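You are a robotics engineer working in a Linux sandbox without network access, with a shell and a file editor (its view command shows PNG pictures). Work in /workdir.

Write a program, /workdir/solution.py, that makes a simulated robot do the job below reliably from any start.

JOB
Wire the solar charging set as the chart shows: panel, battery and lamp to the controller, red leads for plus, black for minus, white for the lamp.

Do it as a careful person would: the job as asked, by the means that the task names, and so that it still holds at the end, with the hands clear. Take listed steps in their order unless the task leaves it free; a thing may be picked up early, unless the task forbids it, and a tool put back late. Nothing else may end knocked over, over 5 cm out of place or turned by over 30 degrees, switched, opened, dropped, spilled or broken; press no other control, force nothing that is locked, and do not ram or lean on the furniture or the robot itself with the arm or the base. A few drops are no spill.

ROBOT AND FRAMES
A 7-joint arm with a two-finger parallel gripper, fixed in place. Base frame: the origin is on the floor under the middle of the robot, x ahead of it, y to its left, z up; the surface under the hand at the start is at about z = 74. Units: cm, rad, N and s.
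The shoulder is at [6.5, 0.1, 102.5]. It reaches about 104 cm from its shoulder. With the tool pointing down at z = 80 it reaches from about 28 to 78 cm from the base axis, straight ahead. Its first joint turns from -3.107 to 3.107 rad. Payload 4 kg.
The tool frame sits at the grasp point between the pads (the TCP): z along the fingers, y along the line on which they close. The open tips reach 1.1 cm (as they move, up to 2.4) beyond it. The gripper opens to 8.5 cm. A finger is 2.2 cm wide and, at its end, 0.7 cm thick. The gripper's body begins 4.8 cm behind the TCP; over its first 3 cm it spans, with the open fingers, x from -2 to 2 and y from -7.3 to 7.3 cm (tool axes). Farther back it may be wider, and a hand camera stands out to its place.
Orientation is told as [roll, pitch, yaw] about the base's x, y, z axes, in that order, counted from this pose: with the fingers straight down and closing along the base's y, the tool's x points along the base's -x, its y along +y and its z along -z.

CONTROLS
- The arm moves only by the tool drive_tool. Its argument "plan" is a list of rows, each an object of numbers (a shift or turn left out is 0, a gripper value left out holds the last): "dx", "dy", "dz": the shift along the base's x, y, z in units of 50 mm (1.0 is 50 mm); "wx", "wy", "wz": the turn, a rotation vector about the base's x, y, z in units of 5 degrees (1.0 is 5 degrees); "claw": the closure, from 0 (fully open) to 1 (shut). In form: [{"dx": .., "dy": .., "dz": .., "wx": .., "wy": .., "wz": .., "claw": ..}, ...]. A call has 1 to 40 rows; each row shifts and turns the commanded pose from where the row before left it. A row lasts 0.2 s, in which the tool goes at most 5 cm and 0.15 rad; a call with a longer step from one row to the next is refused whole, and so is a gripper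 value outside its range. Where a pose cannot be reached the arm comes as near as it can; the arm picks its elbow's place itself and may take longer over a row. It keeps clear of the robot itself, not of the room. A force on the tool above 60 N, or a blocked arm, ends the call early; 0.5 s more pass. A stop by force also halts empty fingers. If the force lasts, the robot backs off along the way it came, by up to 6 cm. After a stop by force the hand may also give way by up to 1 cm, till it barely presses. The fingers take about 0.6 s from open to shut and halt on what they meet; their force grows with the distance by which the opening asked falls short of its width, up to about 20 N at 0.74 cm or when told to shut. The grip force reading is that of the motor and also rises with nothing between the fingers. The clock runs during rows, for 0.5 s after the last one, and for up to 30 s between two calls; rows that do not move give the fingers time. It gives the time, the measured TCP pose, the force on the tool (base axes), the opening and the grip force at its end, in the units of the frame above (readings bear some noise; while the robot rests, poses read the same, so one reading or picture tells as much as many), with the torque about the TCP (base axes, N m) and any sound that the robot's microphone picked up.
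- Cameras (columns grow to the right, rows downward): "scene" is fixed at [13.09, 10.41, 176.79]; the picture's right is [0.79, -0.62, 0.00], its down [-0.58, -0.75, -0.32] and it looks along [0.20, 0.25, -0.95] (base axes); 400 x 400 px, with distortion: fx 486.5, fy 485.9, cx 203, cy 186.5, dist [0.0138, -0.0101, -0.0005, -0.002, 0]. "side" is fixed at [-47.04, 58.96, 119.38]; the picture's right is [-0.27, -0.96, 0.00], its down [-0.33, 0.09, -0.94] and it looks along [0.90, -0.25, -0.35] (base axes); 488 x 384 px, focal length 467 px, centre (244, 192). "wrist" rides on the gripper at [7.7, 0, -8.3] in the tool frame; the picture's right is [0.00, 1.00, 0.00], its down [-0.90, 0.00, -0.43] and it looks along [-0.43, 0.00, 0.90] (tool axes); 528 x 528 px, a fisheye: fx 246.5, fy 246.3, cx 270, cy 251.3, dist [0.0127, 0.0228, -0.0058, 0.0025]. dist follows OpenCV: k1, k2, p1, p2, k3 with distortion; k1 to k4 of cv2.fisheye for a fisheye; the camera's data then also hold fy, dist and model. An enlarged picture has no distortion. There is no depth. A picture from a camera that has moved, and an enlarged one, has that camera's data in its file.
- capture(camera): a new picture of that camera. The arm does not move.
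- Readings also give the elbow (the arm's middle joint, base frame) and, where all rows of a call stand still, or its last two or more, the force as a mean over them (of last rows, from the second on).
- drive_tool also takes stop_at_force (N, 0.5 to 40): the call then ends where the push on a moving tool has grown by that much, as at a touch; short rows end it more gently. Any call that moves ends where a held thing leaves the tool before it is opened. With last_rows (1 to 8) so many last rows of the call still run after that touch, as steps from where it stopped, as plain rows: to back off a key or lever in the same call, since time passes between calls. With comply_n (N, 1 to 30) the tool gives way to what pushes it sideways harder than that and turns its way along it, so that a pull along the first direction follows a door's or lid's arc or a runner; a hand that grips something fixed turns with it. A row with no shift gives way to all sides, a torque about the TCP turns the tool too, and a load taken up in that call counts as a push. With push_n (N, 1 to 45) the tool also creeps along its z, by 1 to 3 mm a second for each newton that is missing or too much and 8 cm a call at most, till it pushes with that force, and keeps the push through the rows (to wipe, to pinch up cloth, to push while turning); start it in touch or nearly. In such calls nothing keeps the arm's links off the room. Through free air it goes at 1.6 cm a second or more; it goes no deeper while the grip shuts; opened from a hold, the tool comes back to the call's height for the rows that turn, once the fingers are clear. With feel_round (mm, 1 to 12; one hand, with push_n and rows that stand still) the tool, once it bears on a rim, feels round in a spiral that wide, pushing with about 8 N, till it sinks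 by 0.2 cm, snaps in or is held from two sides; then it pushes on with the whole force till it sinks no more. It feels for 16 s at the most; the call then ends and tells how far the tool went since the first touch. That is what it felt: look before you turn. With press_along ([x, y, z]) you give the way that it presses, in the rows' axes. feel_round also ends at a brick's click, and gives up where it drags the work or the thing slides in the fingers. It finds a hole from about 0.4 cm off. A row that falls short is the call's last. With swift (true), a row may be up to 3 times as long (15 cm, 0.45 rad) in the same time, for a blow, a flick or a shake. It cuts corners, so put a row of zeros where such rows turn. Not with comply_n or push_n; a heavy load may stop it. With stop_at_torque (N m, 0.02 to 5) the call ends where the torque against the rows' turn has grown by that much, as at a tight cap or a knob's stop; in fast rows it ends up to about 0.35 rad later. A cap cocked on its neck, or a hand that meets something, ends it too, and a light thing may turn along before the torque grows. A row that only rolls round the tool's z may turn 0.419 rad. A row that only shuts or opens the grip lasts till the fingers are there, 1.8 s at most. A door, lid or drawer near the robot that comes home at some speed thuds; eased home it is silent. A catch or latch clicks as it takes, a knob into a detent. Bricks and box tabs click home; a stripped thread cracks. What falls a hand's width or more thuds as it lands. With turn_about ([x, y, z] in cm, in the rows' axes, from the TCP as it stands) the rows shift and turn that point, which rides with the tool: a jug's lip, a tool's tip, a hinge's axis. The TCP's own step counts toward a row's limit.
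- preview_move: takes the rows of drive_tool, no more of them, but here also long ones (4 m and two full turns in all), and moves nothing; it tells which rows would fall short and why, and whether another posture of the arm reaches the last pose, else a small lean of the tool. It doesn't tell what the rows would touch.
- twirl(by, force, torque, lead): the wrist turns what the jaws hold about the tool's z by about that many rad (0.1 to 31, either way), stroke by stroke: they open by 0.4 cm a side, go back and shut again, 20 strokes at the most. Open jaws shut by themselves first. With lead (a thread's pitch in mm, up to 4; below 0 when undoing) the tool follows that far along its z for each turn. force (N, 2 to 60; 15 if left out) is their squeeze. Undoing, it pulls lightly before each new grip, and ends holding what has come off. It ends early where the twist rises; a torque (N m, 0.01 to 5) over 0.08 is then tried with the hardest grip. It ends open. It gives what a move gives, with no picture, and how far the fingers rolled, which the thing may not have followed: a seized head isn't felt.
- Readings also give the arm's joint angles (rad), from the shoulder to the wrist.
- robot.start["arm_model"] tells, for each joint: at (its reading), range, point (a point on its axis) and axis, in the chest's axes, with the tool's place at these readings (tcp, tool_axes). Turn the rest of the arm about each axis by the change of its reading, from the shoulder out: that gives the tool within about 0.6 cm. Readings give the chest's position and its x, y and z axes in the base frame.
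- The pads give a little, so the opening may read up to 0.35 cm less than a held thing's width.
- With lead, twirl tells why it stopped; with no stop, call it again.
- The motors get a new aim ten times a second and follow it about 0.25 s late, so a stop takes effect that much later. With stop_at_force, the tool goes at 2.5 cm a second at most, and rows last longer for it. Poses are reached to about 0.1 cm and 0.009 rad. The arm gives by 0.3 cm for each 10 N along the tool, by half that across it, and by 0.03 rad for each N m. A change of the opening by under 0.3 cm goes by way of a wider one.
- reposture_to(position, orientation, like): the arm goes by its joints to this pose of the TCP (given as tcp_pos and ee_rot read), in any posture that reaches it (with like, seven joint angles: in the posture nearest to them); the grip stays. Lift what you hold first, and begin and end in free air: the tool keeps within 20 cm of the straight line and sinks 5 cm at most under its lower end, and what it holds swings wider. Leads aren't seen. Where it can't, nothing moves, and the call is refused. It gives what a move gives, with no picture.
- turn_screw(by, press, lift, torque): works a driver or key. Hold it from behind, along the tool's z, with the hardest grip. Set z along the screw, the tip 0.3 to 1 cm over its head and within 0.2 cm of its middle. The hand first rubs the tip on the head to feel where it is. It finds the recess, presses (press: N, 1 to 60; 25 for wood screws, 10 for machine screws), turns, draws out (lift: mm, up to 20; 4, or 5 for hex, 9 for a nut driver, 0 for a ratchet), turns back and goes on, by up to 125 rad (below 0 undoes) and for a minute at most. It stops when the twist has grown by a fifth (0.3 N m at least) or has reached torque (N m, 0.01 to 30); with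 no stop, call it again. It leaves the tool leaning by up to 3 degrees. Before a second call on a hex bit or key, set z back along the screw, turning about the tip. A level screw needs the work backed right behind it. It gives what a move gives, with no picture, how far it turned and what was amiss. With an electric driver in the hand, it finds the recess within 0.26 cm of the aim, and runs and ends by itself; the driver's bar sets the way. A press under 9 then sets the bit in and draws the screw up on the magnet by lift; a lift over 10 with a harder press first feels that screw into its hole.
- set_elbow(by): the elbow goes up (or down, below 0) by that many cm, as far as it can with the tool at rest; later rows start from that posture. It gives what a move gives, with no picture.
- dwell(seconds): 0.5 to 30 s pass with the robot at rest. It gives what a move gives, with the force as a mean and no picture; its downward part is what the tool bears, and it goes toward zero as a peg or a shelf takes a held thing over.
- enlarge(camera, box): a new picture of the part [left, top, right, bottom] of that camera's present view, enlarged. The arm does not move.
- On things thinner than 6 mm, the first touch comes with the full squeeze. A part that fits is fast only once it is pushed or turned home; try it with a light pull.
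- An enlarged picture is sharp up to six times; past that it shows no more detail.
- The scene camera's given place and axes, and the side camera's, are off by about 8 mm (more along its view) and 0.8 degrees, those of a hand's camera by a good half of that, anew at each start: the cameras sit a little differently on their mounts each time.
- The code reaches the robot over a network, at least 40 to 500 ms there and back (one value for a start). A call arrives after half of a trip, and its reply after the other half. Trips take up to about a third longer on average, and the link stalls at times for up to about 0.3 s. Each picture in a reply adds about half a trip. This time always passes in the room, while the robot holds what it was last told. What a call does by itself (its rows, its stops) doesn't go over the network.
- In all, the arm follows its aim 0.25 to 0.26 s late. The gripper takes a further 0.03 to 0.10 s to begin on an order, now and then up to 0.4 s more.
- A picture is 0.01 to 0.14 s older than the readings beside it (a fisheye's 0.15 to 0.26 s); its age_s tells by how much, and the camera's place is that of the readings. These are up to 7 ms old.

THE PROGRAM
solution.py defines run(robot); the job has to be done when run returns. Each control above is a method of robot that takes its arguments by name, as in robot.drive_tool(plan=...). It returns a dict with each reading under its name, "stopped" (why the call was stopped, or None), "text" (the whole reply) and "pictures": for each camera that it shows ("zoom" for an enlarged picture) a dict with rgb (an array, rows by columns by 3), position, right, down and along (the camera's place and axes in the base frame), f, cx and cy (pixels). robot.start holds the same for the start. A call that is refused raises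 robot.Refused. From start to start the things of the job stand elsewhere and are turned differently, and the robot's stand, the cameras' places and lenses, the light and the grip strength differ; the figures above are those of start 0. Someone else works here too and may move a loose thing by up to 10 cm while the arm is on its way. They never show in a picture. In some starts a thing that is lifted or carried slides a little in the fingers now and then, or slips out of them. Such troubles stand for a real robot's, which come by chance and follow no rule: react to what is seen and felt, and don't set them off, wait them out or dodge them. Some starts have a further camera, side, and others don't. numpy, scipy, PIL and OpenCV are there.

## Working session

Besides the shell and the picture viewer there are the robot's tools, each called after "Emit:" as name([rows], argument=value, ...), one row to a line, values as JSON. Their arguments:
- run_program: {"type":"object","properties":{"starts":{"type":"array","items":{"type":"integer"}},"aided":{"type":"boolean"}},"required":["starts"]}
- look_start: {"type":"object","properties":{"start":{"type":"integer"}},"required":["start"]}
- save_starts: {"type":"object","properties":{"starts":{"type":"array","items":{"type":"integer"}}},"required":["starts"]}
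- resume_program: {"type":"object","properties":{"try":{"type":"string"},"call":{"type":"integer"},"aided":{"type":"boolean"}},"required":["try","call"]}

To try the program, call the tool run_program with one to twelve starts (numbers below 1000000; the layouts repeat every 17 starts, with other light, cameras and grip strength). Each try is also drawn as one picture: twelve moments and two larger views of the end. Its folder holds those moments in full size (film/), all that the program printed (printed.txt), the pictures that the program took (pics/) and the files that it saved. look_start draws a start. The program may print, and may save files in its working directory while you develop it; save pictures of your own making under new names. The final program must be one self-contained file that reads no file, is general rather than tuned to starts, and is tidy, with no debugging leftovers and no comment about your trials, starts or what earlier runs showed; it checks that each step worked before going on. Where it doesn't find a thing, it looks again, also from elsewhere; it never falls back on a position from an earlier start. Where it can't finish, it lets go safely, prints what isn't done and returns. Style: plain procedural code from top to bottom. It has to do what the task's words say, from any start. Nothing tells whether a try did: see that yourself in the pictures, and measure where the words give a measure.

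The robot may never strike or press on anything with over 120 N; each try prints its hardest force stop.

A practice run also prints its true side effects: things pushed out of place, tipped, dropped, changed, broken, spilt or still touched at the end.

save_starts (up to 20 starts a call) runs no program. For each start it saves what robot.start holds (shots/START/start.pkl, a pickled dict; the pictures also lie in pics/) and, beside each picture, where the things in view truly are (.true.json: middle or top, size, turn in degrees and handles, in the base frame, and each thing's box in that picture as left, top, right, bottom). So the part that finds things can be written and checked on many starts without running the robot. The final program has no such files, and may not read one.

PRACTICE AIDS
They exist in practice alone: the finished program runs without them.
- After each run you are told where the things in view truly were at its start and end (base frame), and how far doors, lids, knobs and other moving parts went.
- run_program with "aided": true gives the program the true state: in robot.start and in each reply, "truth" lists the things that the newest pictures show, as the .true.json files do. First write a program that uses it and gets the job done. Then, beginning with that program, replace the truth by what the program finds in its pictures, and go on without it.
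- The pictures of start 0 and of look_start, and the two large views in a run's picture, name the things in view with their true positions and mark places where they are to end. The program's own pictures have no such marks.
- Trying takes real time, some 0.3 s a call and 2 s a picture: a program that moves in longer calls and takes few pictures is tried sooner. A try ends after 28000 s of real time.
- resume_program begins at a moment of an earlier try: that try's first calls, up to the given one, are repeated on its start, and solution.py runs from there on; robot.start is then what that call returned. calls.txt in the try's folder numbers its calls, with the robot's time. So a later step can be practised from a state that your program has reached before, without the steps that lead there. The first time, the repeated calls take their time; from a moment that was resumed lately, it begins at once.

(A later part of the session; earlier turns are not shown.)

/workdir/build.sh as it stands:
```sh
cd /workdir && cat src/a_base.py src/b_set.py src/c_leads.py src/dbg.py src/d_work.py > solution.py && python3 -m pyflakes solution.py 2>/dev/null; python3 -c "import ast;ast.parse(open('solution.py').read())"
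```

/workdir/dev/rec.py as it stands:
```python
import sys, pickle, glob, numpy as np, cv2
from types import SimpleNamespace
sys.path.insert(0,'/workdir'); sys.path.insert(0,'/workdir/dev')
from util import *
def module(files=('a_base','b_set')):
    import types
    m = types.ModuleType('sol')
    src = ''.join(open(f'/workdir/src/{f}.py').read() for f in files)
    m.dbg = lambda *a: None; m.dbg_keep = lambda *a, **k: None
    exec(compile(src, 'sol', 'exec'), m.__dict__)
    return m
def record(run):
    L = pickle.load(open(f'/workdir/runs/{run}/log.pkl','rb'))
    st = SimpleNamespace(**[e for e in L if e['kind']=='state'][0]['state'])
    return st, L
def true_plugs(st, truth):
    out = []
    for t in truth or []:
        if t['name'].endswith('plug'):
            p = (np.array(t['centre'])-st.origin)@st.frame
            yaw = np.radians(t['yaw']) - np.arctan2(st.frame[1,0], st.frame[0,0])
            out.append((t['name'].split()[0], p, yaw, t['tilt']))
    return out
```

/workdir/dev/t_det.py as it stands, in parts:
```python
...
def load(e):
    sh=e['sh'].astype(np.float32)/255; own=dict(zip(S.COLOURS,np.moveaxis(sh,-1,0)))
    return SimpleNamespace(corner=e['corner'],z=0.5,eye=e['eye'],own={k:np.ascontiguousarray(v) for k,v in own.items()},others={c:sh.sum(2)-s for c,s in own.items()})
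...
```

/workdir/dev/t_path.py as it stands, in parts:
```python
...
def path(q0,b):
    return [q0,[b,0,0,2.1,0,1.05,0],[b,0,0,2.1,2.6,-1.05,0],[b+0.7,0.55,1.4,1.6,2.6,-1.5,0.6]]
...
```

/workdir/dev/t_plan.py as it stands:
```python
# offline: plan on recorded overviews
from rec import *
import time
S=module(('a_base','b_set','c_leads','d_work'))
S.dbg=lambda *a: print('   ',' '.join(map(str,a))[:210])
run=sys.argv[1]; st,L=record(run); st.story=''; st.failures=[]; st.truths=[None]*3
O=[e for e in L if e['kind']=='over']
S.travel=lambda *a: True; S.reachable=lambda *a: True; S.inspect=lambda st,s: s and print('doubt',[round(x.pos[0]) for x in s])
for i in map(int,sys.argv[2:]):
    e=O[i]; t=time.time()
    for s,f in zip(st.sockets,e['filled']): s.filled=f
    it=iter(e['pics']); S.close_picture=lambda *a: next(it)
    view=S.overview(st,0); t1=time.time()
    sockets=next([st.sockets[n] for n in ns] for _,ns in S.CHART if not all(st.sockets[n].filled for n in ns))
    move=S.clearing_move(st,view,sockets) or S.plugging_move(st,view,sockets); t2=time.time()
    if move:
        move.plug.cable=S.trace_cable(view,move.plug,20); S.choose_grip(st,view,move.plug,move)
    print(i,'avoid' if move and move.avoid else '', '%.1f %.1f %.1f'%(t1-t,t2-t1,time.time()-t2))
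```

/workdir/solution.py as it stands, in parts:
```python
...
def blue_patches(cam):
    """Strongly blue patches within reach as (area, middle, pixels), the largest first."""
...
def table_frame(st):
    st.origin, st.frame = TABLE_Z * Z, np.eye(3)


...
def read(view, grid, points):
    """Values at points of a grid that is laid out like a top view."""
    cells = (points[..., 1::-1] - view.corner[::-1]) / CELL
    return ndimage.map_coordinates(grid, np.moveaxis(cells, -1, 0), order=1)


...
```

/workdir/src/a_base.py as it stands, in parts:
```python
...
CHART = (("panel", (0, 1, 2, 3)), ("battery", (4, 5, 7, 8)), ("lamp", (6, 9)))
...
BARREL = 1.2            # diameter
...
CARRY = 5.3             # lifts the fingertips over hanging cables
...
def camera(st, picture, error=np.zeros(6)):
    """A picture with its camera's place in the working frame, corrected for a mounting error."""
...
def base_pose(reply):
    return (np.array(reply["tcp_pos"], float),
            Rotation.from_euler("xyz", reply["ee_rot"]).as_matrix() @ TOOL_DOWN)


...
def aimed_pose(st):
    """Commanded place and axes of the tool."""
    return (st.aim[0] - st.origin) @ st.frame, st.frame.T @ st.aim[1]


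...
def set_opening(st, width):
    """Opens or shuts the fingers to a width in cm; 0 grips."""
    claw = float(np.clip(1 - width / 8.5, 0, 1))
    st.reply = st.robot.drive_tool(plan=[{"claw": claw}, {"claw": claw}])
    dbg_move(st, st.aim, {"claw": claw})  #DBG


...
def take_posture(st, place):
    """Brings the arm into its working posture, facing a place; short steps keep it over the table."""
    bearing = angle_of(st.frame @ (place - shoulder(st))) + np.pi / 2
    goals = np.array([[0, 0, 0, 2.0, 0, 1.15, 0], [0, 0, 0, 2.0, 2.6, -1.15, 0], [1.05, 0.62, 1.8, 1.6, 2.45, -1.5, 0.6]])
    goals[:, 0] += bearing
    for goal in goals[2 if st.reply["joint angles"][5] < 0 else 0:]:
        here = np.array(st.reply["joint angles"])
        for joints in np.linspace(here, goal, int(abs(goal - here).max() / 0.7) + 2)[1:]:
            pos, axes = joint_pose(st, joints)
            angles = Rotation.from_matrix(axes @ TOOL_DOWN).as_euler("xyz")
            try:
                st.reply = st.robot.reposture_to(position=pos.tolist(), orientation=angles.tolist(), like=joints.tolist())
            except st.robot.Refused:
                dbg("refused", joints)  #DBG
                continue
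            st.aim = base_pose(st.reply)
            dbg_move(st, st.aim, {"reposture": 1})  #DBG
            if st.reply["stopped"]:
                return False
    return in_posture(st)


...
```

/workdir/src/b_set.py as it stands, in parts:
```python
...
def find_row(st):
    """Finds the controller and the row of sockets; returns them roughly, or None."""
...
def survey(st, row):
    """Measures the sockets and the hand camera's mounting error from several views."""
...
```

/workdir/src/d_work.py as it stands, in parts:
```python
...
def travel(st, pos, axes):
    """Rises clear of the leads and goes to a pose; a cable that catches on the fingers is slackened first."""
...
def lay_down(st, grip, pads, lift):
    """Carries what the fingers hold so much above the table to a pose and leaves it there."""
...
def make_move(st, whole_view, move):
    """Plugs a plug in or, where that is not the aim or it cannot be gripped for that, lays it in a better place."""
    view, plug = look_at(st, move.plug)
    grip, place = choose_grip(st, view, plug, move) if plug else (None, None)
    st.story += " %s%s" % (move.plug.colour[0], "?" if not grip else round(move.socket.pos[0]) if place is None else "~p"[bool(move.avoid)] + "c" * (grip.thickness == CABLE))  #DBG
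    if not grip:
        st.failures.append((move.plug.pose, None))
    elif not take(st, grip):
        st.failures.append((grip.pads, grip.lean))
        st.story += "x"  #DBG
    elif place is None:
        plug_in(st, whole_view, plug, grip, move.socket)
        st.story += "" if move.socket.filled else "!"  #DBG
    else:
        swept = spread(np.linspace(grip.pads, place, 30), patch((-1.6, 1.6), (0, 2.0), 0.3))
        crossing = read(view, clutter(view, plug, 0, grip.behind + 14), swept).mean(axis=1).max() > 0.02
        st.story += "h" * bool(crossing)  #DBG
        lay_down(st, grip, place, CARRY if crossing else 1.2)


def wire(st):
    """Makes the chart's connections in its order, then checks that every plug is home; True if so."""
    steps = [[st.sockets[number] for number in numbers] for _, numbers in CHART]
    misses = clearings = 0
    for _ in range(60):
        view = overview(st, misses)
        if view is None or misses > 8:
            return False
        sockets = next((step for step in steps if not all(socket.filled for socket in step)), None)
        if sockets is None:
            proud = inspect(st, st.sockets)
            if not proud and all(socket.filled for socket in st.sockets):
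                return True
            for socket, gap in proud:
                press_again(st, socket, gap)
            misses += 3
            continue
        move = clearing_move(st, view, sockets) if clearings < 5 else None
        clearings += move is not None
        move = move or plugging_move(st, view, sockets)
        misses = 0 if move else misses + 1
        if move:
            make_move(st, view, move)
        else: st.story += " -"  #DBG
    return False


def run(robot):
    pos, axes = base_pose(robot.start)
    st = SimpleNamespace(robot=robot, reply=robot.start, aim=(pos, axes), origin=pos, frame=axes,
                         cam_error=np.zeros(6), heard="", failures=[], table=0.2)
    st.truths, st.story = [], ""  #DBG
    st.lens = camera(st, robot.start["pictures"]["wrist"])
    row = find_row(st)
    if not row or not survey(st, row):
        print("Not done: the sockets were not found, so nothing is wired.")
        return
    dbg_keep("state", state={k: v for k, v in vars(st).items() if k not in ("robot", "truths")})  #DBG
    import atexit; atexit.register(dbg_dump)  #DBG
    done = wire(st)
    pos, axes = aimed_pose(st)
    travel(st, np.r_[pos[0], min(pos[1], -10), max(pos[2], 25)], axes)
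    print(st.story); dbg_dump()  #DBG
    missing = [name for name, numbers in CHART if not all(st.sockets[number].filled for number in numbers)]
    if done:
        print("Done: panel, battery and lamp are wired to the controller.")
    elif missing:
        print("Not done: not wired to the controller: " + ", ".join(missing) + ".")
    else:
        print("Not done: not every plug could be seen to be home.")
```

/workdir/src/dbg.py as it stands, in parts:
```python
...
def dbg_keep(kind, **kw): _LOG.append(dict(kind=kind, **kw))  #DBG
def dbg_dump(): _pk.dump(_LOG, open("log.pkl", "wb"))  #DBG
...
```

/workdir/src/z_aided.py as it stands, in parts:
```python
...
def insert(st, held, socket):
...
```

Emit:
save_starts(starts=[17,18,19,20,21,22,23,24,25,26,27,28,29,30,31,32,33])

```text
shots/17: start.pkl, pics/000_scene.true.json, pics/000_wrist.true.json, pics/000_side.true.json
shots/18: start.pkl, pics/000_scene.true.json, pics/000_wrist.true.json, pics/000_side.true.json
shots/19: start.pkl, pics/000_scene.true.json, pics/000_wrist.true.json, pics/000_side.true.json
shots/20: start.pkl, pics/000_scene.true.json, pics/000_wrist.true.json, pics/000_side.true.json
shots/21: start.pkl, pics/000_scene.true.json, pics/000_wrist.true.json, pics/000_side.true.json
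shots/22: start.pkl, pics/000_scene.true.json, pics/000_wrist.true.json, pics/000_side.true.json
shots/23: start.pkl, pics/000_scene.true.json, pics/000_wrist.true.json, pics/000_side.true.json
shots/24: start.pkl, pics/000_scene.true.json, pics/000_wrist.true.json, pics/000_side.true.json
shots/25: start.pkl, pics/000_scene.true.json, pics/000_wrist.true.json, pics/000_side.true.json
shots/26: start.pkl, pics/000_scene.true.json, pics/000_wrist.true.json, pics/000_side.true.json
shots/27: start.pkl, pics/000_scene.true.json, pics/000_wrist.true.json, pics/000_side.true.json
shots/28: start.pkl, pics/000_scene.true.json, pics/000_wrist.true.json, pics/000_side.true.json
shots/29: start.pkl, pics/000_scene.true.json, pics/000_wrist.true.json, pics/000_side.true.json
shots/30: start.pkl, pics/000_scene.true.json, pics/000_wrist.true.json, pics/000_side.true.json
shots/31: start.pkl, pics/000_scene.true.json, pics/000_wrist.true.json, pics/000_side.true.json
shots/32: start.pkl, pics/000_scene.true.json, pics/000_wrist.true.json, pics/000_side.true.json
shots/33: start.pkl, pics/000_scene.true.json, pics/000_wrist.true.json, pics/000_side.true.json
```

```bash
cd /workdir; python3 - <<'E'
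a=open('src/a_base.py').read()
a=a.replace('''    for goal in goals[2 if st.reply["joint angles"][5] < 0 else 0:]:
''','''    turned_over = st.reply["joint angles"][4] > 1 and st.reply["joint angles"][5] < 0
    for goal in goals[2 * turned_over:]:
''')
open('src/a_base.py','w').write(a)
E
sh build.sh; cat > dev/t_guess.py <<'E'
import pickle, numpy as np, sys, glob
sys.path.insert(0,'/workdir')
import solution as S
from types import SimpleNamespace
for d in sorted(glob.glob('/workdir/shots/*/start.pkl'),key=lambda p:int(p.split('/')[3])):
    s=pickle.load(open(d,'rb'))
    st=SimpleNamespace(); S.table_frame(st)
    out=[]
    for n,p in s['pictures'].items():
        out.append(n+str([(int(a),int(np.degrees(np.arctan2(m[1],m[0]-6)))) for a,m,_ in S.blue_patches(S.camera(st,p))[:2]]))
    print(d.split('/')[3],np.round(s['tcp_pos']),*out)
E
python3 dev/t_guess.py
```

```text
0 [  1.  38. 107.] scene[(52, 55)] wrist[(51, 54), (8, 105)] side[(59, 55)]
1 [ 26.  38. 106.] scene[(45, 49)] wrist[(33, 44), (12, 77)] side[(73, 49)]
2 [  5.  37. 113.] scene[(71, 51)] wrist[(52, 51), (8, 99)] side[(36, 50)]
3 [ 47. -13. 104.] scene[(48, 39), (9, 74)] wrist[(40, 38)] side[(69, 41)]
4 [ 46.   5. 110.] scene[(46, 49)] wrist[(71, 50)] side[(40, 50)]
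5 [ 36.  29. 109.] scene[(43, 48)] wrist[(41, 52)] side[(66, 47)]
6 [ 43.  17. 105.] scene[(69, -6)] wrist[(45, -8), (8, 40)] side[(39, -11)]
7 [ 13.  45. 106.] scene[(56, 41)] wrist[(64, 42), (20, 78)] side[(31, 34)]
8 [ 24. -29. 108.] scene[(45, 1), (11, 38)] wrist[(20, 10)] side[(51, 0)]
9 [ 20.  41. 105.] scene[(38, 53)] wrist[(52, 51), (12, 82)] side[(65, 52)]
10 [ 35.  28. 106.] scene[(74, 51), (22, 63)] wrist[(60, 50)] side[(51, 48), (16, 86)]
11 [ 42.  24. 113.] scene[(48, 60)] wrist[(62, 60)] side[(62, 60)]
12 [ 40.  23. 112.] scene[(54, 50)] wrist[(63, 49)] side[(44, 47)]
13 [ 16.  43. 108.] scene[(67, 49)] wrist[(61, 50), (12, 96)] side[(45, 50), (14, 96)]
14 [ 43.  16. 105.] scene[(44, 47)] wrist[(66, 45)] side[(55, 45)]
15 [ 43.  33. 108.] scene[(42, 50), (12, 64)] wrist[(55, 50)] side[(51, 49)]
16 [ 19.  38. 111.] scene[(51, 51)] wrist[(39, 46), (12, 96)] side[(55, 45), (11, 100)]
17 [ 31.  37. 106.] scene[(29, 56), (22, 62)] wrist[(60, 56), (8, 82)] side[(69, 53)]
18 [ 18.  42. 105.] scene[(47, 50)] wrist[(39, 46)] side[(66, 49)]
19 [ 48.  26. 102.] scene[(58, 52)] wrist[(64, 48)] side[(56, 48), (20, 87)]
20 [ 20.  32. 112.] scene[(76, 40)] wrist[(54, 41), (18, 79)] side[(41, 42)]
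21 [ 46.   4. 105.] scene[(41, 50)] wrist[(50, 47)] side[(47, 49)]
22 [ 12.  45. 104.] scene[(49, 49)] wrist[(65, 49), (15, 80)] side[(73, 47)]
23 [ 54.  -9. 103.] scene[(78, -7), (16, 5)] wrist[(50, -9)] side[(53, -5), (18, 39)]
24 [ 44.  12. 103.] scene[(60, 43)] wrist[(74, 42)] side[(65, 38), (19, 78)]
25 [ 37. -28. 110.] scene[(75, 2)] wrist[(36, 5)] side[(44, 1), (10, 38)]
26 [  3.  37. 109.] scene[(48, 55)] wrist[(56, 54), (11, 102)] side[(45, 54)]
27 [ 46.  28. 105.] scene[(64, 48), (11, 58)] wrist[(58, 49)] side[(57, 50), (19, 86)]
28 [ 31.  34. 108.] scene[(48, 61)] wrist[(63, 59)] side[(55, 60)]
29 [ 36.  28. 110.] scene[(63, 52), (11, 62)] wrist[(60, 50)] side[(29, 50)]
30 [  3.  46. 105.] scene[(58, 52)] wrist[(26, 54), (13, 83)] side[(49, 48), (15, 99)]
31 [ 15.  35. 110.] scene[(51, 45)] wrist[(45, 42), (17, 78)] side[(63, 43)]
32 [ 25.  34. 108.] scene[(52, 50)] wrist[(53, 51), (10, 82)] side[(56, 45), (24, 90)]
33 [ 42.  10. 112.] scene[(42, 50)] wrist[(64, 49)] side[(62, 50)]
```

```bash
cd /workdir/runs; for s in 0 2 5 6 9 10 12 13 14 15 16; do echo "$s: $(grep '^push' 016_start$s/dbg.txt | awk '{printf "%s/%s%s ", $3,$5,($0~/snap/?"":"N")}') left:$(grep -c 'left the tool' 016_start$s/dbg.txt) feel:$(grep -c feel 016_start$s/dbg.txt)"; done; grep -n -B3 -A8 "left the tool" 016_start6/dbg.txt | sed -E 's/\[[-0-9., ]*\]$//' | cut -c1-170 | head -30; grep -h "take: opening" 016_start*/dbg.txt | awk '{print $3}' | sort -n | uniq -c | awk '{printf "%s×%s ",$2,$1}'
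```

```text
0: 0.47/-0.26 0.45/-0.09 0.42/-0.13 0.34/-0.16 0.46/-0.06 1.47/0.02 0.40/-0.15 1.38/-0.11 0.74/-0.18 0.53/-0.04  left:0 feel:3
2: 0.52/-0.04 0.61/0.07 0.48/-0.06 1.27/-0.03 0.49/-0.05 0.51/-0.02 0.56/0.02 0.58/0.03 0.45/-0.12 0.38/-0.15  left:0 feel:1
5: 0.43/-0.08 1.22/-0.14 0.40/-0.17 0.65/0.10 0.51/-0.01 0.42/-0.06 0.39/-0.10 1.36/-0.12 0.35/-0.18 0.44/-0.07  left:0 feel:2
6: 0.51/0.01 0.49/-0.06 0.43/-0.05 1.40/-0.05 0.48/-0.08 0.51/0.01 0.42/-0.10 1.28/-0.08 0.40/-0.10 0.56/-0.00  left:1 feel:2
9: 0.49/-0.09 0.41/-0.07 0.38/-0.14 0.47/-0.03 0.44/-0.08 0.50/-0.09 0.42/-0.14 0.45/-0.07 0.39/-0.13 0.38/-0.14  left:0 feel:0
10: 0.42/-0.11 0.51/-0.02 0.52/-0.03 0.46/-0.09 0.43/-0.13 0.40/-0.13 0.38/-0.14 0.39/-0.13 0.44/-0.10 0.36/-0.15  left:0 feel:0
12: 0.40/-0.16 0.43/-0.07 0.43/-0.08 0.58/0.06 1.42/0.00 0.58/0.00 0.42/-0.11 1.40/-0.22 0.49/-0.11 0.46/-0.10  left:0 feel:2
13: 0.44/-0.05 0.54/-0.02 0.48/-0.06 0.47/-0.06 0.42/-0.08 0.43/-0.12 0.44/-0.09 1.44/0.03 0.39/-0.13 0.51/-0.01  left:1 feel:1
14: 1.43/-0.01 0.52/-0.01 0.42/-0.07 0.57/0.02 0.42/-0.08 1.45/0.04 0.41/-0.09 1.33/-0.08 0.45/-0.08 0.38/-0.12  left:0 feel:3
15: 0.36/-0.20 0.44/-0.07 0.39/-0.13 0.61/0.11 1.59/-0.06 1.33/-0.10 1.40/-0.09 0.38/-0.15 0.50/-0.19 0.48/-0.04  left:0 feel:3
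16: 0.44/-0.08 1.53/-0.06 0.51/-0.03 0.58/0.04 0.48/-0.06 0.40/-0.11 0.47/-0.09 0.54/-0.01 0.32/-0.14 0.46/0.27N 0.47/0.40N 0.47/0.08  left:0 feel:1
29-touch 0.11
30-  t=97 [-10.    -6.21   2.81] yaw -36 err [ 0.01  0.01 -0.02] F [0.1 0.3 0.1] 1.23 {'claw': 1.0}  [] 
31-take: opening 1.23
32:  t=100 [-9.95 -6.22  7.87] yaw -36 err [ 6.26 -1.49  1.5 ] F [-0.8 -0.7 -0.4] 0.01 {'stop_at_force': 4.0} stopped in row 12: the held thing left the tool; the command
33-  t=101 [-9.95 -6.22  7.87] yaw -36 err [0. 0. 0.] F [-0.2  0.   0.1] 2.41 {'claw': 0.7176470588235294}  [] 
34-  t=103 [-10.29  -6.69  10.28] yaw -36 err [ 0.03  0.04 -0.01] F [-0.7 -0.3 -0.3] 2.41 {'stop_at_force': 4.0}  [] 
35-  t=115 [  4.33 -11.28  32.59] yaw 0 err [ 0.04 -0.09 -0.11] F [0.1 0.1 0. ] 2.41 {'stop_at_force': 4.0}  [] 
36-moves ['21.7 red [-25.6 -10.3  -0.1] f1.27 >-20', '19.0 red [-18.8 -11.1  -0.1] f1.36 >-8', '6.1 black [-9.4 -5.4 -0.6] f1.24 >-16', '6.7 black [-4.1 -9.6 -0.6] f1.27 
37-  t=131 [-9.5   0.74 18.75] yaw -0 err [-0.09 -0.04 -0.02] F [-0.2  0.1  0.1] 2.41 {'stop_at_force': 4.0}  [] 
38-grip [-9.33 -5.36 -0.63] f1.29 cost 0.0/0.0 behind 0.2 lean 0.3 w 2.4 at [-9.5 -5.6 -0.6] to None
39-  t=133 [-9.5   0.74 18.76] yaw -0 err [-0.09 -0.04 -0.01] F [-0.   0.1  0.1] 2.41 {'claw': 0.7176470588235294}  [] 
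40-  t=140 [-9.79 -6.06  7.88] yaw -36 err [-0.01 -0.07 -0.01] F [-0.2  0.3  0. ] 2.41 {'stop_at_force': 4.0}  [] 
0.18×1 0.23×3 0.24×1 0.25×2 0.27×2 0.29×2 1.14×1 1.17×2 1.18×7 1.19×15 1.20×14 1.21×10 1.22×13 1.23×21 1.24×29 1.25×23 1.26×9 1.27×3 1.58×1 1.94×1 2.35×1 2.36×1 2.39×2 
```

```bash
cd /workdir; python3 - <<'E'
d=open('src/d_work.py').read()
d=d.replace('''    """Plugs a plug in or, where that is not the aim or it cannot be gripped for that, lays it in a better place."""
''','''    """Plugs a plug in or, where that is not the aim or its grip will not do, lays it better; False if it has no grip."""
''')
d=d.replace('''        lay_down(st, grip, place, CARRY if crossing else 1.2)

''','''        lay_down(st, grip, place, CARRY if crossing else 1.2)
    return grip is not None

''')
d=d.replace('''        misses = 0 if move else misses + 1
        if move:
            make_move(st, view, move)
        else: st.story += " -"  #DBG
''','''        st.story += "" if move else " -"  #DBG
        misses = 0 if move and make_move(st, view, move) else misses + 1
''')
d=d.replace("if view is None or misses > 8:","if view is None or misses > 10:")
i=d.index('def run(robot)')
d=d[:i]+'''def withdraw(st):
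    """Lets go and takes the hand clear of the set."""
    set_opening(st, BARREL + 1.2)
    pos, axes = aimed_pose(st)
    travel(st, np.r_[pos[0], min(pos[1], -10), max(pos[2], 25)], axes)


def run(robot):
    pos, axes = base_pose(robot.start)
    st = SimpleNamespace(robot=robot, reply=robot.start, aim=(pos, axes), origin=pos, frame=axes,
                         cam_error=np.zeros(6), heard="", failures=[], table=0.2)
    st.truths, st.story = [], ""  #DBG
    st.lens = camera(st, robot.start["pictures"]["wrist"])
    row = find_row(st)
    if not row or not survey(st, row):
        print("Not done: the sockets were not found, so nothing is wired.")
        return
    dbg_keep("state", state={k: v for k, v in vars(st).items() if k not in ("robot", "truths")})  #DBG
    import atexit; atexit.register(dbg_dump)  #DBG
    try:
        done = wire(st)
    except robot.Refused as refusal:
        print("The robot refused a call:", refusal)
        done = False
    withdraw(st)
    print(st.story); dbg_dump()  #DBG
    missing = [name for name, numbers in CHART if not all(st.sockets[number].filled for number in numbers)]
    if done:
        print("Done: panel, battery and lamp are wired to the controller.")
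    elif missing:
        print("Not done: not wired to the controller: " + ", ".join(missing) + ".")
    else:
        print("Not done: not every plug could be seen to be home.")
'''
open('src/d_work.py','w').write(d)
E
sh build.sh; cd dev; python3 t_plan.py 016_start8 5 6 2>&1 | tail -12
```

```text
    grip [  4.86 -12.36   0.36] f1.45 cost 0.0/0.4 behind 0.2 lean 0.3 w 2.4 at [  5.  -12.6   0.4] to [ -2.  -13.6   0. ]
5 avoid 2.3 0.4 1.2
    grip [ 11.2  -10.04   0.31] f1.47 cost 0.0/1.0 behind 0.2 lean 0.3 w 2.4 at [ 11.3 -10.3   0.3] to [ 11.3 -21.3   1. ]
6 avoid 1.9 0.2 1.2
```

Emit:
run_program(starts=[102,103,105,106,108,109,110,113,114,117,125,127])

```text
start 102: the program ran to its end; ended at 1187 s after 379 calls; force stops 0; side effects: none; picture: runs/019_start102/film.png
truly, at the start (base frame, cm): red patch lead middle [11.8, 46.9, 74.3]; red lead plug middle [17.9, 55.7, 74.6], turned -53.0 degrees; red lead plug middle [21.9, 50.3, 74.6], turned -53.0 degrees; black patch lead middle [25.7, 33.3, 74.3]; black lead plug middle [32.2, 41.8, 74.6], turned -56.0 degrees; black lead plug middle [36.0, 36.2, 74.6], turned -56.0 degrees; white patch lead middle [28.9, 28.8, 74.3]; white lead plug middle [34.6, 39.2, 74.6], turned -45.0 degrees; white lead plug middle [39.3, 34.4, 74.6], turned -45.0 degrees; black patch lead middle [39.5, 19.4, 74.4]; black lead plug middle [42.0, 29.7, 74.6], turned -31.0 degrees; black lead plug middle [47.7, 26.3, 74.6], turned -35.0 degrees; red patch lead middle [46.3, 16.9, 74.3]; red lead plug middle [53.8, 24.6, 74.6], turned -62.0 degrees; red lead plug middle [56.8, 18.5, 74.6], turned -63.0 degrees; resistor block middle [2.1, 58.8, 76.0], turned 135.0 degrees
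truly, at the end (base frame, cm): red patch lead middle [21.2, 49.3, 76.2]; red lead plug middle [23.8, 60.3, 78.2], turned -45.0 degrees; red lead plug middle [32.3, 51.8, 78.2], turned -45.0 degrees; black patch lead middle [29.0, 45.4, 77.3]; black lead plug middle [26.4, 57.8, 78.2], turned -45.0 degrees; black lead plug middle [34.9, 49.2, 78.2], turned -44.0 degrees; white patch lead middle [43.2, 32.4, 77.9]; white lead plug middle [43.1, 40.6, 78.2], turned -45.0 degrees; white lead plug middle [58.2, 25.4, 78.2], turned -46.0 degrees; black patch lead middle [39.6, 31.5, 76.0]; black lead plug middle [40.4, 43.8, 78.2], turned -45.0 degrees; black lead plug middle [51.8, 32.3, 78.2], turned -45.0 degrees; red patch lead middle [36.9, 34.3, 76.2]; red lead plug middle [37.8, 46.3, 78.2], turned -45.0 degrees; red lead plug middle [49.3, 34.8, 78.2], turned -45.0 degrees
 r-20! r-20 r-8 b-16 b-4 wp wpx wp wph wp b20 b4 r0! r0 r16 w8 w29
Done: panel, battery and lamp are wired to the controller.

start 103: the program ran to its end; ended at 989 s after 288 calls; force stops 0; side effects: none; picture: runs/019_start103/film.png
truly, at the start (base frame, cm): red patch lead middle [19.4, 51.9, 74.3]; red lead plug middle [24.0, 61.5, 74.6], turned -44.0 degrees; red lead plug middle [28.9, 56.8, 74.6], turned -44.0 degrees; black patch lead middle [36.3, 39.2, 74.3]; black lead plug middle [36.4, 49.9, 74.6], turned -19.0 degrees; black lead plug middle [42.8, 47.7, 74.6], turned -19.0 degrees; white patch lead middle [42.5, 30.5, 74.3]; white lead plug middle [45.1, 42.1, 74.6], turned -29.0 degrees; white lead plug middle [51.0, 38.8, 74.6], turned -29.0 degrees; black patch lead middle [48.6, 22.4, 74.3]; black lead plug middle [53.3, 32.0, 74.6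], turned -45.0 degrees; black lead plug middle [58.1, 27.3, 74.6], turned -45.0 degrees; red patch lead middle [53.2, 12.0, 74.3]; red lead plug middle [59.1, 20.8, 74.6], turned -52.0 degrees; red lead plug middle [63.3, 15.4, 74.6], turned -52.0 degrees
truly, at the end (base frame, cm): red patch lead middle [31.9, 52.7, 76.3]; red lead plug middle [34.4, 63.8, 78.2], turned -45.0 degrees; red lead plug middle [42.9, 55.4, 78.2], turned -45.0 degrees; black patch lead middle [34.4, 50.2, 76.2]; black lead plug middle [37.0, 61.3, 78.2], turned -45.0 degrees; black lead plug middle [45.5, 52.8, 78.2], turned -45.0 degrees; white patch lead middle [55.3, 30.5, 77.2]; white lead plug middle [68.8, 29.0, 78.2], turned -46.0 degrees; white lead plug middle [53.7, 44.1, 78.2], turned -45.0 degrees; black patch lead middle [50.2, 35.0, 76.2]; black lead plug middle [51.0, 47.3, 78.2], turned -45.0 degrees; black lead plug middle [62.4, 35.8, 78.2], turned -45.0 degrees; red patch lead middle [47.3, 38.0, 76.4]; red lead plug middle [48.4, 49.8, 78.2], turned -45.0 degrees; red lead plug middle [59.9, 38.4, 78.2], turned -45.0 degrees; wiring chart middle [63.3, 64.6, 87.3], turned -46.0 degrees
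 b-4 b-16 r-8 r-20 wph wp b20 b4 r0 r16 w29 w8
Done: panel, battery and lamp are wired to the controller.

start 105: the program ran to its end; ended at 1029 s after 309 calls; force stops 0; side effects: none; picture: runs/019_start105/film.png
truly, at the start (base frame, cm): red patch lead middle [20.3, 37.9, 74.3]; red lead plug middle [27.6, 45.8, 74.6], turned -61.0 degrees; red lead plug middle [30.9, 39.8, 74.6], turned -61.0 degrees; black patch lead middle [37.2, 26.6, 74.3]; black lead plug middle [37.1, 37.2, 74.6], turned -18.0 degrees; black lead plug middle [43.6, 35.1, 74.6], turned -18.0 degrees; white patch lead middle [39.8, 14.4, 74.3]; white lead plug middle [42.6, 25.9, 74.6], turned -31.0 degrees; white lead plug middle [48.5, 22.4, 74.6], turned -31.0 degrees; black patch lead middle [54.4, 5.8, 74.3]; black lead plug middle [52.2, 16.3, 74.6], turned -7.0 degrees; black lead plug middle [58.9, 15.5, 74.6], turned -7.0 degrees; red patch lead middle [51.7, -1.0, 74.4]; red lead plug middle [55.5, 8.8, 74.6], turned -37.0 degrees; red lead plug middle [60.8, 4.7, 74.6], turned -40.0 degrees
truly, at the end (base frame, cm): red patch lead middle [31.7, 38.8, 76.2]; red lead plug middle [34.4, 49.7, 78.2], turned -45.0 degrees; red lead plug middle [42.9, 41.2, 78.2], turned -45.0 degrees; black patch lead middle [34.4, 36.0, 76.3]; black lead plug middle [37.0, 47.2, 78.2], turned -45.0 degrees; black lead plug middle [45.5, 38.7, 78.2], turned -45.0 degrees; white patch lead middle [54.1, 15.5, 76.1]; white lead plug middle [53.7, 29.9, 78.1], turned -45.0 degrees; white lead plug middle [68.8, 14.8, 78.2], turned -45.0 degrees; black patch lead middle [50.3, 20.9, 76.2]; black lead plug middle [51.0, 33.1, 78.2], turned -45.0 degrees;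 black lead plug middle [62.4, 21.7, 78.2], turned -45.0 degrees; red patch lead middle [47.4, 24.5, 76.5]; red lead plug middle [48.4, 35.7, 78.2], turned -45.0 degrees; red lead plug middle [59.9, 24.3, 78.2], turned -45.0 degrees; wiring chart middle [72.5, 45.7, 87.3], turned -39.0 degrees
 b-4 r-20 b-16 r-8 wp wp b20 b3 r16 r~ch r0 w8 w29
Done: panel, battery and lamp are wired to the controller.

start 106: the program ran to its end; ended at 991 s after 313 calls; force stops 0; side effects: none; picture: runs/019_start106/film.png
truly, at the start (base frame, cm): red patch lead middle [21.9, 57.4, 74.3]; red lead plug middle [27.3, 66.6, 74.6], turned -49.0 degrees; red lead plug middle [31.8, 61.5, 74.6], turned -49.0 degrees; black patch lead middle [26.4, 43.6, 74.3]; black lead plug middle [34.6, 50.5, 74.6], turned -69.0 degrees; black lead plug middle [37.0, 44.2, 74.6], turned -69.0 degrees; white patch lead middle [38.4, 28.9, 74.3]; white lead plug middle [41.2, 40.4, 74.6], turned -31.0 degrees; white lead plug middle [47.1, 36.9, 74.6], turned -31.0 degrees; black patch lead middle [47.5, 20.3, 74.4]; black lead plug middle [51.6, 30.2, 74.6], turned -40.0 degrees; black lead plug middle [56.7, 25.5, 74.6], turned -43.0 degrees; red patch lead middle [51.3, 14.1, 74.4]; red lead plug middle [59.3, 20.8, 74.6], turned -69.0 degrees; red lead plug middle [61.9, 15.6, 74.6], turned -64.0 degrees
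truly, at the end (base frame, cm): red patch lead middle [31.9, 52.7, 76.4]; red lead plug middle [34.4, 63.8, 78.2], turned -45.0 degrees; red lead plug middle [42.9, 55.4, 78.2], turned -45.0 degrees; black patch lead middle [34.2, 50.4, 76.2]; black lead plug middle [37.0, 61.3, 78.2], turned -45.0 degrees; black lead plug middle [45.5, 52.8, 78.2], turned -45.0 degrees; white patch lead middle [54.2, 29.6, 76.1]; white lead plug middle [53.7, 44.1, 78.2], turned -45.0 degrees; white lead plug middle [68.9, 29.0, 78.2], turned -45.0 degrees; black patch lead middle [49.7, 35.7, 76.2]; black lead plug middle [51.0, 47.3, 78.2], turned -45.0 degrees; black lead plug middle [62.4, 35.8, 78.2], turned -45.0 degrees; red patch lead middle [48.2, 37.3, 76.3]; red lead plug middle [48.4, 49.8, 78.2], turned -44.0 degrees; red lead plug middle [59.9, 38.4, 78.2], turned -45.0 degrees; wiring chart middle [62.3, 67.5, 87.3], turned -45.0 degrees
 b-16 b-4 r-8 r~c r-20 wp wp b20 b3 r0 r16 w8 w29
Done: panel, battery and lamp are wired to the controller.

start 108: the program ran to its end; ended at 938 s after 278 calls; force stops 0; side effects: none; picture: runs/019_start108/film.png
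truly, at the start (base frame, cm): red patch lead middle [35.1, 14.4, 74.3]; red lead plug middle [45.6, 16.5, 74.6], turned -97.0 degrees; red lead plug middle [44.8, 9.7, 74.6], turned -97.0 degrees; black patch lead middle [40.1, 3.7, 74.3]; black lead plug middle [50.3, 0.4, 74.6], turned -127.0 degrees; black lead plug middle [46.2, -5.1, 74.6], turned -127.0 degrees; white patch lead middle [32.7, -19.5, 74.3]; white lead plug middle [39.2, -9.6, 74.6], turned -50.0 degrees; white lead plug middle [43.6, -14.8, 74.6], turned -50.0 degrees; black patch lead middle [39.1, -29.7, 74.3]; black lead plug middle [47.1, -22.5, 74.6], turned -66.0 degrees; black lead plug middle [49.8, -28.8, 74.6], turned -66.0 degrees; red patch lead middle [33.6, -40.4, 74.3]; red lead plug middle [42.6, -34.6, 74.6], turned -75.0 degrees; red lead plug middle [44.3, -41.2, 74.6], turned -75.0 degrees
truly, at the end (base frame, cm): red patch lead middle [44.8, 4.7, 76.3]; red lead plug middle [54.5, 10.8, 78.2], turned -90.0 degrees; red lead plug middle [54.5, -1.2, 78.2], turned -90.0 degrees; black patch lead middle [44.8, 1.3, 76.2]; black lead plug middle [54.5, 7.2, 78.2], turned -90.0 degrees; black lead plug middle [54.5, -4.8, 78.2], turned -89.0 degrees; white patch lead middle [44.2, -27.4, 76.0]; white lead plug middle [54.1, -16.8, 78.1], turned -90.0 degrees; white lead plug middle [54.2, -38.2, 78.2], turned -90.0 degrees; black patch lead middle [45.3, -20.7, 76.2]; black lead plug middle [54.5, -12.6, 78.2], turned -90.0 degrees; black lead plug middle [54.5, -28.8, 78.2], turned -90.0 degrees; red patch lead middle [45.3, -16.8, 76.3]; red lead plug middle [54.5, -9.0, 78.2], turned -90.0 degrees; red lead plug middle [54.5, -25.2, 78.2], turned -90.0 degrees;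 wiring chart middle [77.4, -18.0, 87.3], turned -94.0 degrees
 b-16 b-4 r-8 r-20 wp b20 b4 r0 r16 w8 w29
Done: panel, battery and lamp are wired to the controller.

start 109: the program ran to its end; ended at 1063 s after 352 calls; force stops 0; side effects: none; picture: runs/019_start109/film.png
truly, at the start (base frame, cm): red patch lead middle [30.5, 39.5, 74.3]; red lead plug middle [31.3, 50.5, 74.6], turned -16.0 degrees; red lead plug middle [36.6, 47.5, 74.6], turned -20.0 degrees; black patch lead middle [39.2, 34.3, 74.3]; black lead plug middle [44.7, 43.7, 74.6], turned -45.0 degrees; black lead plug middle [48.9, 38.4, 74.6], turned -47.0 degrees; white patch lead middle [39.4, 27.7, 74.3]; white lead plug middle [43.9, 38.5, 74.6], turned -43.0 degrees; white lead plug middle [49.3, 34.3, 74.6], turned -39.0 degrees; black patch lead middle [52.8, 17.1, 74.4]; black lead plug middle [57.2, 26.9, 74.6], turned -43.0 degrees; black lead plug middle [62.1, 22.3, 74.6], turned -44.0 degrees; red patch lead middle [54.9, 10.4, 74.4]; red lead plug middle [64.4, 15.4, 74.6], turned -81.0 degrees; red lead plug middle [65.4, 8.6, 74.6], turned -81.0 degrees
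truly, at the end (base frame, cm): red patch lead middle [38.9, 45.8, 76.2]; red lead plug middle [41.5, 56.8, 78.2], turned -45.0 degrees; red lead plug middle [50.0, 48.3, 78.2], turned -45.0 degrees; black patch lead middle [40.8, 44.4, 76.5]; black lead plug middle [44.0, 54.2, 78.2], turned -45.0 degrees; black lead plug middle [52.5, 45.7, 78.2], turned -45.0 degrees; white patch lead middle [61.3, 22.5, 76.1]; white lead plug middle [60.8, 37.0, 78.2], turned -45.0 degrees; white lead plug middle [75.9, 21.9, 78.2], turned -45.0 degrees; black patch lead middle [57.4, 27.9, 76.2]; black lead plug middle [58.0, 40.2, 78.2], turned -45.0 degrees; black lead plug middle [69.5, 28.8, 78.2], turned -45.0 degrees; red patch lead middle [54.7, 30.5, 76.2]; red lead plug middle [55.5, 42.8, 78.2], turned -45.0 degrees; red lead plug middle [67.0, 31.3, 78.2], turned -45.0 degrees; wiring chart middle [79.0, 52.7, 87.3], turned -44.0 degrees
 wph r-20 r-8 b-4 - b~c b-16 wph wph b20 b4 r16! r16 r0 w8 w29
Done: panel, battery and lamp are wired to the controller.

start 110: the program ran to its end; ended at 2016 s after 612 calls; force stops 0; side effects: none; picture: runs/019_start110/film.png
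truly, at the start (base frame, cm): red patch lead middle [36.4, 19.7, 74.3]; red lead plug middle [46.5, 23.2, 74.6], turned -89.0 degrees; red lead plug middle [46.6, 16.4, 74.6], turned -89.0 degrees; black patch lead middle [41.3, 4.1, 74.3]; black lead plug middle [49.4, 11.1, 74.6], turned -68.0 degrees; black lead plug middle [52.0, 4.8, 74.6], turned -68.0 degrees; white patch lead middle [33.5, -10.4, 74.2]; white lead plug middle [43.1, -3.8, 74.6], turned -70.0 degrees; white lead plug middle [45.5, -10.2, 74.6], turned -70.0 degrees; black patch lead middle [31.3, -21.4, 74.3]; black lead plug middle [38.3, -13.3, 74.6], turned -60.0 degrees; black lead plug middle [41.8, -19.1, 74.6], turned -59.0 degrees; red patch lead middle [41.0, -21.9, 74.3]; red lead plug middle [50.1, -15.4, 74.6], turned -99.0 degrees; red lead plug middle [49.1, -22.1, 74.6], turned -99.0 degrees; wiring chart middle [76.4, -10.2, 87.3], turned -91.0 degrees
truly, at the end (base frame, cm): red patch lead middle [44.8, 14.9, 76.4]; red lead plug middle [54.5, 20.8, 78.2], turned -90.0 degrees; red lead plug middle [54.5, 8.8, 78.2], turned -90.0 degrees; black patch lead middle [44.8, 11.1, 76.2]; black lead plug middle [54.5, 17.2, 78.2], turned -90.0 degrees; black lead plug middle [54.5, 5.2, 78.2], turned -90.0 degrees; white patch lead middle [46.1, -17.2, 76.7]; white lead plug middle [54.2, -28.2, 78.2], turned -90.0 degrees; white lead plug middle [54.2, -6.8, 78.1], turned -92.0 degrees; black patch lead middle [45.7, -9.9, 76.2]; black lead plug middle [54.5, -2.6, 78.2], turned 91.0 degrees; black lead plug middle [54.5, -18.8, 78.2], turned 90.0 degrees; red patch lead middle [46.4, -9.3, 77.2]; red lead plug middle [54.5, 1.0, 78.2], turned -90.0 degrees; red lead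 plug middle [54.3, -15.2, 78.2], turned -89.0 degrees; wiring chart middle [76.4, -10.2, 87.3], turned -91.0 degrees
 b-4 r-20 r-8 b-16 wph wp b~ch b20 b3 r0 r~cx r~cx r~cx r~cx r~chs r~chs r16! r16! r16! r~c r~ch r~ r~ r16 w29 w~c w~ch w8
Done: panel, battery and lamp are wired to the controller.

start 113: the program ran to its end; ended at 90 s after 50 calls; force stops 0; side effects: none; picture: runs/019_start113/film.png
truly, at the start (base frame, cm): red patch lead middle [4.9, 51.5, 74.3]; red lead plug middle [12.1, 59.3, 74.6], turned -61.0 degrees; red lead plug middle [15.4, 53.3, 74.6], turned -61.0 degrees; black patch lead middle [15.6, 46.9, 74.3]; black lead plug middle [23.8, 53.8, 74.6], turned -68.0 degrees; black lead plug middle [26.3, 47.5, 74.6], turned -68.0 degrees; white patch lead middle [27.0, 30.1, 74.3]; white lead plug middle [29.7, 41.6, 74.6], turned -30.0 degrees; white lead plug middle [35.6, 38.2, 74.6], turned -30.0 degrees; black patch lead middle [35.4, 26.9, 74.3]; black lead plug middle [40.8, 36.2, 74.6], turned -49.0 degrees; black lead plug middle [45.2, 31.0, 74.6], turned -49.0 degrees; red patch lead middle [40.9, 11.6, 74.3]; red lead plug middle [41.4, 22.3, 74.6], turned -21.0 degrees; red lead plug middle [47.8, 19.9, 74.6], turned -21.0 degrees; red lamp block middle [-6.1, 57.7, 76.3], turned -45.0 degrees
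truly, at the end (base frame, cm): red patch lead middle [4.9, 51.5, 74.3]; red lead plug middle [12.1, 59.3, 74.6], turned -61.0 degrees; red lead plug middle [15.4, 53.3, 74.6], turned -61.0 degrees; black patch lead middle [15.6, 46.9, 74.3]; black lead plug middle [23.8, 53.8, 74.6], turned -68.0 degrees; black lead plug middle [26.3, 47.5, 74.6], turned -68.0 degrees; white patch lead middle [27.0, 30.1, 74.3]; white lead plug middle [29.7, 41.6, 74.6], turned -30.0 degrees; white lead plug middle [35.6, 38.2, 74.6], turned -30.0 degrees; black patch lead middle [35.4, 26.9, 74.3]; black lead plug middle [40.8, 36.2, 74.6], turned -49.0 degrees; black lead plug middle [45.2, 31.0, 74.6], turned -49.0 degrees; red patch lead middle [40.9, 11.6, 74.3]; red lead plug middle [41.4, 22.3, 74.6], turned -21.0 degrees; red lead plug middle [47.8, 19.9, 74.6], turned -21.0 degrees; wiring chart middle [48.7, 69.4, 87.3], turned -53.0 degrees
^^^^^^
Not done: not wired to the controller: panel, battery, lamp.

start 114: the program ran to its end; ended at 1143 s after 347 calls; force stops 0; side effects: none; picture: runs/019_start114/film.png
truly, at the start (base frame, cm): red patch lead middle [20.9, 42.7, 74.4]; red lead plug middle [24.1, 52.8, 74.6], turned -38.0 degrees; red lead plug middle [29.7, 48.8, 74.6], turned -38.0 degrees; black patch lead middle [24.3, 43.8, 74.3]; black lead plug middle [29.4, 53.2, 74.6], turned -46.0 degrees; black lead plug middle [34.0, 48.2, 74.6], turned -46.0 degrees; white patch lead middle [39.0, 24.8, 74.3]; white lead plug middle [39.6, 36.6, 74.6], turned -19.0 degrees; white lead plug middle [46.0, 34.3, 74.6], turned -18.0 degrees; black patch lead middle [43.5, 14.3, 74.3]; black lead plug middle [41.7, 25.6, 74.6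], turned -1.0 degrees; black lead plug middle [48.3, 22.9, 74.6], turned -8.0 degrees; red patch lead middle [46.3, 18.7, 74.7]; red lead plug middle [53.6, 22.5, 74.7], turned 135.0 degrees; red lead plug middle [57.2, 19.0, 74.6], turned 84.0 degrees
truly, at the end (base frame, cm): red patch lead middle [28.4, 49.2, 76.3]; red lead plug middle [30.9, 60.3, 78.2], turned -45.0 degrees; red lead plug middle [39.4, 51.8, 78.2], turned -45.0 degrees; black patch lead middle [30.8, 46.8, 76.2]; black lead plug middle [33.4, 57.8, 78.2], turned -45.0 degrees; black lead plug middle [41.9, 49.3, 78.2], turned -45.0 degrees; white patch lead middle [51.8, 26.9, 77.1]; white lead plug middle [65.3, 25.4, 78.1], turned -45.0 degrees; white lead plug middle [50.2, 40.6, 78.2], turned -45.0 degrees; black patch lead middle [46.9, 31.4, 76.3]; black lead plug middle [47.4, 43.8, 78.2], turned -45.0 degrees; black lead plug middle [58.9, 32.3, 78.2], turned -45.0 degrees; red patch lead middle [45.4, 35.4, 77.4]; red lead plug middle [44.9, 46.3, 78.2], turned 135.0 degrees; red lead plug middle [56.3, 34.9, 78.2], turned 135.0 degrees; wiring chart middle [70.7, 52.4, 87.3], turned -43.0 degrees
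 b-17 b-5 r-8 r-20 wph wp b19 b~ch b3 r~ r-1 r16 w29 w~ch w7
Done: panel, battery and lamp are wired to the controller.

start 117: the program ran to its end; ended at 1151 s after 368 calls; force stops 0; side effects: none; picture: runs/019_start117/film.png
truly, at the start (base frame, cm): red patch lead middle [17.5, 42.7, 74.3]; red lead plug middle [23.0, 51.9, 74.6], turned -50.0 degrees; red lead plug middle [27.4, 46.7, 74.6], turned -50.0 degrees; black patch lead middle [25.9, 33.9, 74.3]; black lead plug middle [29.9, 43.8, 74.6], turned -41.0 degrees; black lead plug middle [35.1, 39.4, 74.6], turned -41.0 degrees; white patch lead middle [40.7, 23.2, 74.3]; white lead plug middle [47.0, 33.2, 74.6], turned -49.0 degrees; white lead plug middle [51.5, 28.0, 74.6], turned -49.0 degrees; black patch lead middle [30.7, 18.1, 74.4]; black lead plug middle [33.9, 28.4, 74.6], turned -36.0 degrees; black lead plug middle [39.4, 24.4, 74.6], turned -37.0 degrees; red patch lead middle [45.0, 4.4, 74.3]; red lead plug middle [47.6, 14.7, 74.6], turned -33.0 degrees; red lead plug middle [53.3, 11.1, 74.6], turned -33.0 degrees
truly, at the end (base frame, cm): red patch lead middle [24.7, 45.8, 76.2]; red lead plug middle [27.4, 56.8, 78.2], turned -45.0 degrees; red lead plug middle [35.8, 48.3, 78.2], turned -45.0 degrees; black patch lead middle [27.7, 42.9, 76.5]; black lead plug middle [29.9, 54.2, 78.2], turned -45.0 degrees; black lead plug middle [38.4, 45.7, 78.2], turned -45.0 degrees; white patch lead middle [47.3, 22.4, 76.2]; white lead plug middle [46.6, 37.0, 78.3], turned -45.0 degrees; white lead plug middle [61.8, 21.9, 78.2], turned -45.0 degrees; black patch lead middle [42.8, 28.2, 76.5]; black lead plug middle [43.9, 40.2, 78.2], turned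 -45.0 degrees; black lead plug middle [55.4, 28.8, 78.2], turned -45.0 degrees; red patch lead middle [42.1, 32.9, 77.0]; red lead plug middle [41.4, 42.8, 78.2], turned -45.0 degrees; red lead plug middle [52.8, 31.3, 78.2], turned -45.0 degrees; wiring chart middle [59.4, 60.1, 87.3], turned -42.0 degrees
 r-20 b-4 b~c r-8 b~c b-16 wp wph b3 b20 r16 r~ r0 w8 w~c w29
Done: panel, battery and lamp are wired to the controller.

start 125: the program ran to its end; ended at 1275 s after 358 calls; force stops 0; side effects: none; picture: runs/019_start125/film.png
truly, at the start (base frame, cm): red patch lead middle [35.1, 14.4, 74.3]; red lead plug middle [45.6, 16.5, 74.6], turned -97.0 degrees; red lead plug middle [44.8, 9.7, 74.6], turned -97.0 degrees; black patch lead middle [40.1, 3.7, 74.3]; black lead plug middle [50.3, 0.4, 74.6], turned -127.0 degrees; black lead plug middle [46.2, -5.1, 74.6], turned -127.0 degrees; white patch lead middle [32.7, -19.5, 74.3]; white lead plug middle [39.2, -9.6, 74.6], turned -50.0 degrees; white lead plug middle [43.6, -14.8, 74.6], turned -50.0 degrees; black patch lead middle [39.1, -29.7, 74.3]; black lead plug middle [47.1, -22.5, 74.6], turned -66.0 degrees; black lead plug middle [49.8, -28.8, 74.6], turned -66.0 degrees; red patch lead middle [33.6, -40.4, 74.3]; red lead plug middle [42.6, -34.6, 74.6], turned -75.0 degrees; red lead plug middle [44.3, -41.2, 74.6], turned -75.0 degrees
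truly, at the end (base frame, cm): red patch lead middle [44.8, 4.7, 76.4]; red lead plug middle [54.5, 10.8, 78.2], turned -90.0 degrees; red lead plug middle [54.5, -1.2, 78.2], turned -90.0 degrees; black patch lead middle [44.8, 1.4, 76.2]; black lead plug middle [54.5, 7.2, 78.2], turned -90.0 degrees; black lead plug middle [54.5, -4.8, 78.2], turned -90.0 degrees; white patch lead middle [44.3, -27.7, 75.9]; white lead plug middle [54.2, -16.8, 78.1], turned -90.0 degrees; white lead plug middle [54.1, -38.2, 78.1], turned -90.0 degrees; black patch lead middle [45.3, -20.9, 76.2]; black lead plug middle [54.5, -12.6, 78.2], turned -89.0 degrees; black lead plug middle [54.5, -28.7, 78.2], turned -91.0 degrees; red patch lead middle [45.3, -16.7, 76.3]; red lead plug middle [54.5, -9.0, 78.2], turned -90.0 degrees; red lead plug middle [54.5, -25.2, 78.2], turned -90.0 degrees; wiring chart middle [77.4, -18.0, 87.3], turned -94.0 degrees
 b-17 b-5 r-9! r-9 r-21 wp b19 b2 r-1! r-1 r15 w6 w28! w~c w28! w28
Done: panel, battery and lamp are wired to the controller.

start 127: the program ran to its end; ended at 3552 s after 1186 calls; force stops 0; side effects: none; picture: runs/019_start127/film.png
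truly, at the start (base frame, cm): red patch lead middle [36.5, 19.7, 74.3]; red lead plug middle [46.5, 23.2, 74.6], turned -89.0 degrees; red lead plug middle [46.6, 16.4, 74.6], turned -89.0 degrees; black patch lead middle [41.3, 4.1, 74.3]; black lead plug middle [49.4, 11.0, 74.6], turned -68.0 degrees; black lead plug middle [52.0, 4.7, 74.6], turned -68.0 degrees; white patch lead middle [33.5, -10.4, 74.2]; white lead plug middle [43.1, -3.8, 74.6], turned -70.0 degrees; white lead plug middle [45.5, -10.2, 74.6], turned -70.0 degrees; black patch lead middle [31.3, -21.4, 74.3]; black lead plug middle [38.3, -13.3, 74.6], turned -60.0 degrees; black lead plug middle [41.8, -19.1, 74.6], turned -59.0 degrees; red patch lead middle [41.0, -21.9, 74.3]; red lead plug middle [50.1, -15.4, 74.6], turned -99.0 degrees; red lead plug middle [49.1, -22.1, 74.6], turned -99.0 degrees
truly, at the end (base frame, cm): red patch lead middle [44.8, 14.9, 76.4]; red lead plug middle [54.5, 20.8, 78.2], turned -90.0 degrees; red lead plug middle [54.5, 8.8, 78.2], turned -90.0 degrees; black patch lead middle [44.9, 11.1, 76.2]; black lead plug middle [54.5, 17.2, 78.2], turned -90.0 degrees; black lead plug middle [54.5, 5.2, 78.2], turned -90.0 degrees; white patch lead middle [44.4, -16.3, 76.1]; white lead plug middle [54.2, -6.8, 78.1], turned -90.0 degrees; white lead plug middle [54.2, -28.2, 78.2], turned -90.0 degrees; black patch lead middle [45.9, -10.8, 76.9]; black lead plug middle [54.5, -2.6, 78.2], turned 91.0 degrees; black lead plug middle [54.4, -18.8, 78.2], turned 90.0 degrees; red patch lead middle [49.0, -9.6, 77.7]; red lead plug middle [54.5, 1.0, 78.2], turned -90.0 degrees; red lead plug middle [54.5, -15.2, 78.2], turned 90.0 degrees; wiring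 chart middle [76.4, -10.2, 87.3], turned -91.0 degrees
 b-4 r-20 r-8 b-16 wp wp wp b~ch b20 b3 r0 r~cx r~cx r~cx r~cx r~cx r~chs r~cx r~chs r~chs r~chs r~ wph r~ r~ r~ r~h r~ r~ r~ r~ r~h r~ r~ r~ r~h r~h r~ r~ r~h r~ r~ r~ r~ r~ r~ r~ r~ r~ r~ r~ r~ r~h r~ r~ r~ r16 w8 w29
Done: panel, battery and lamp are wired to the controller.
```

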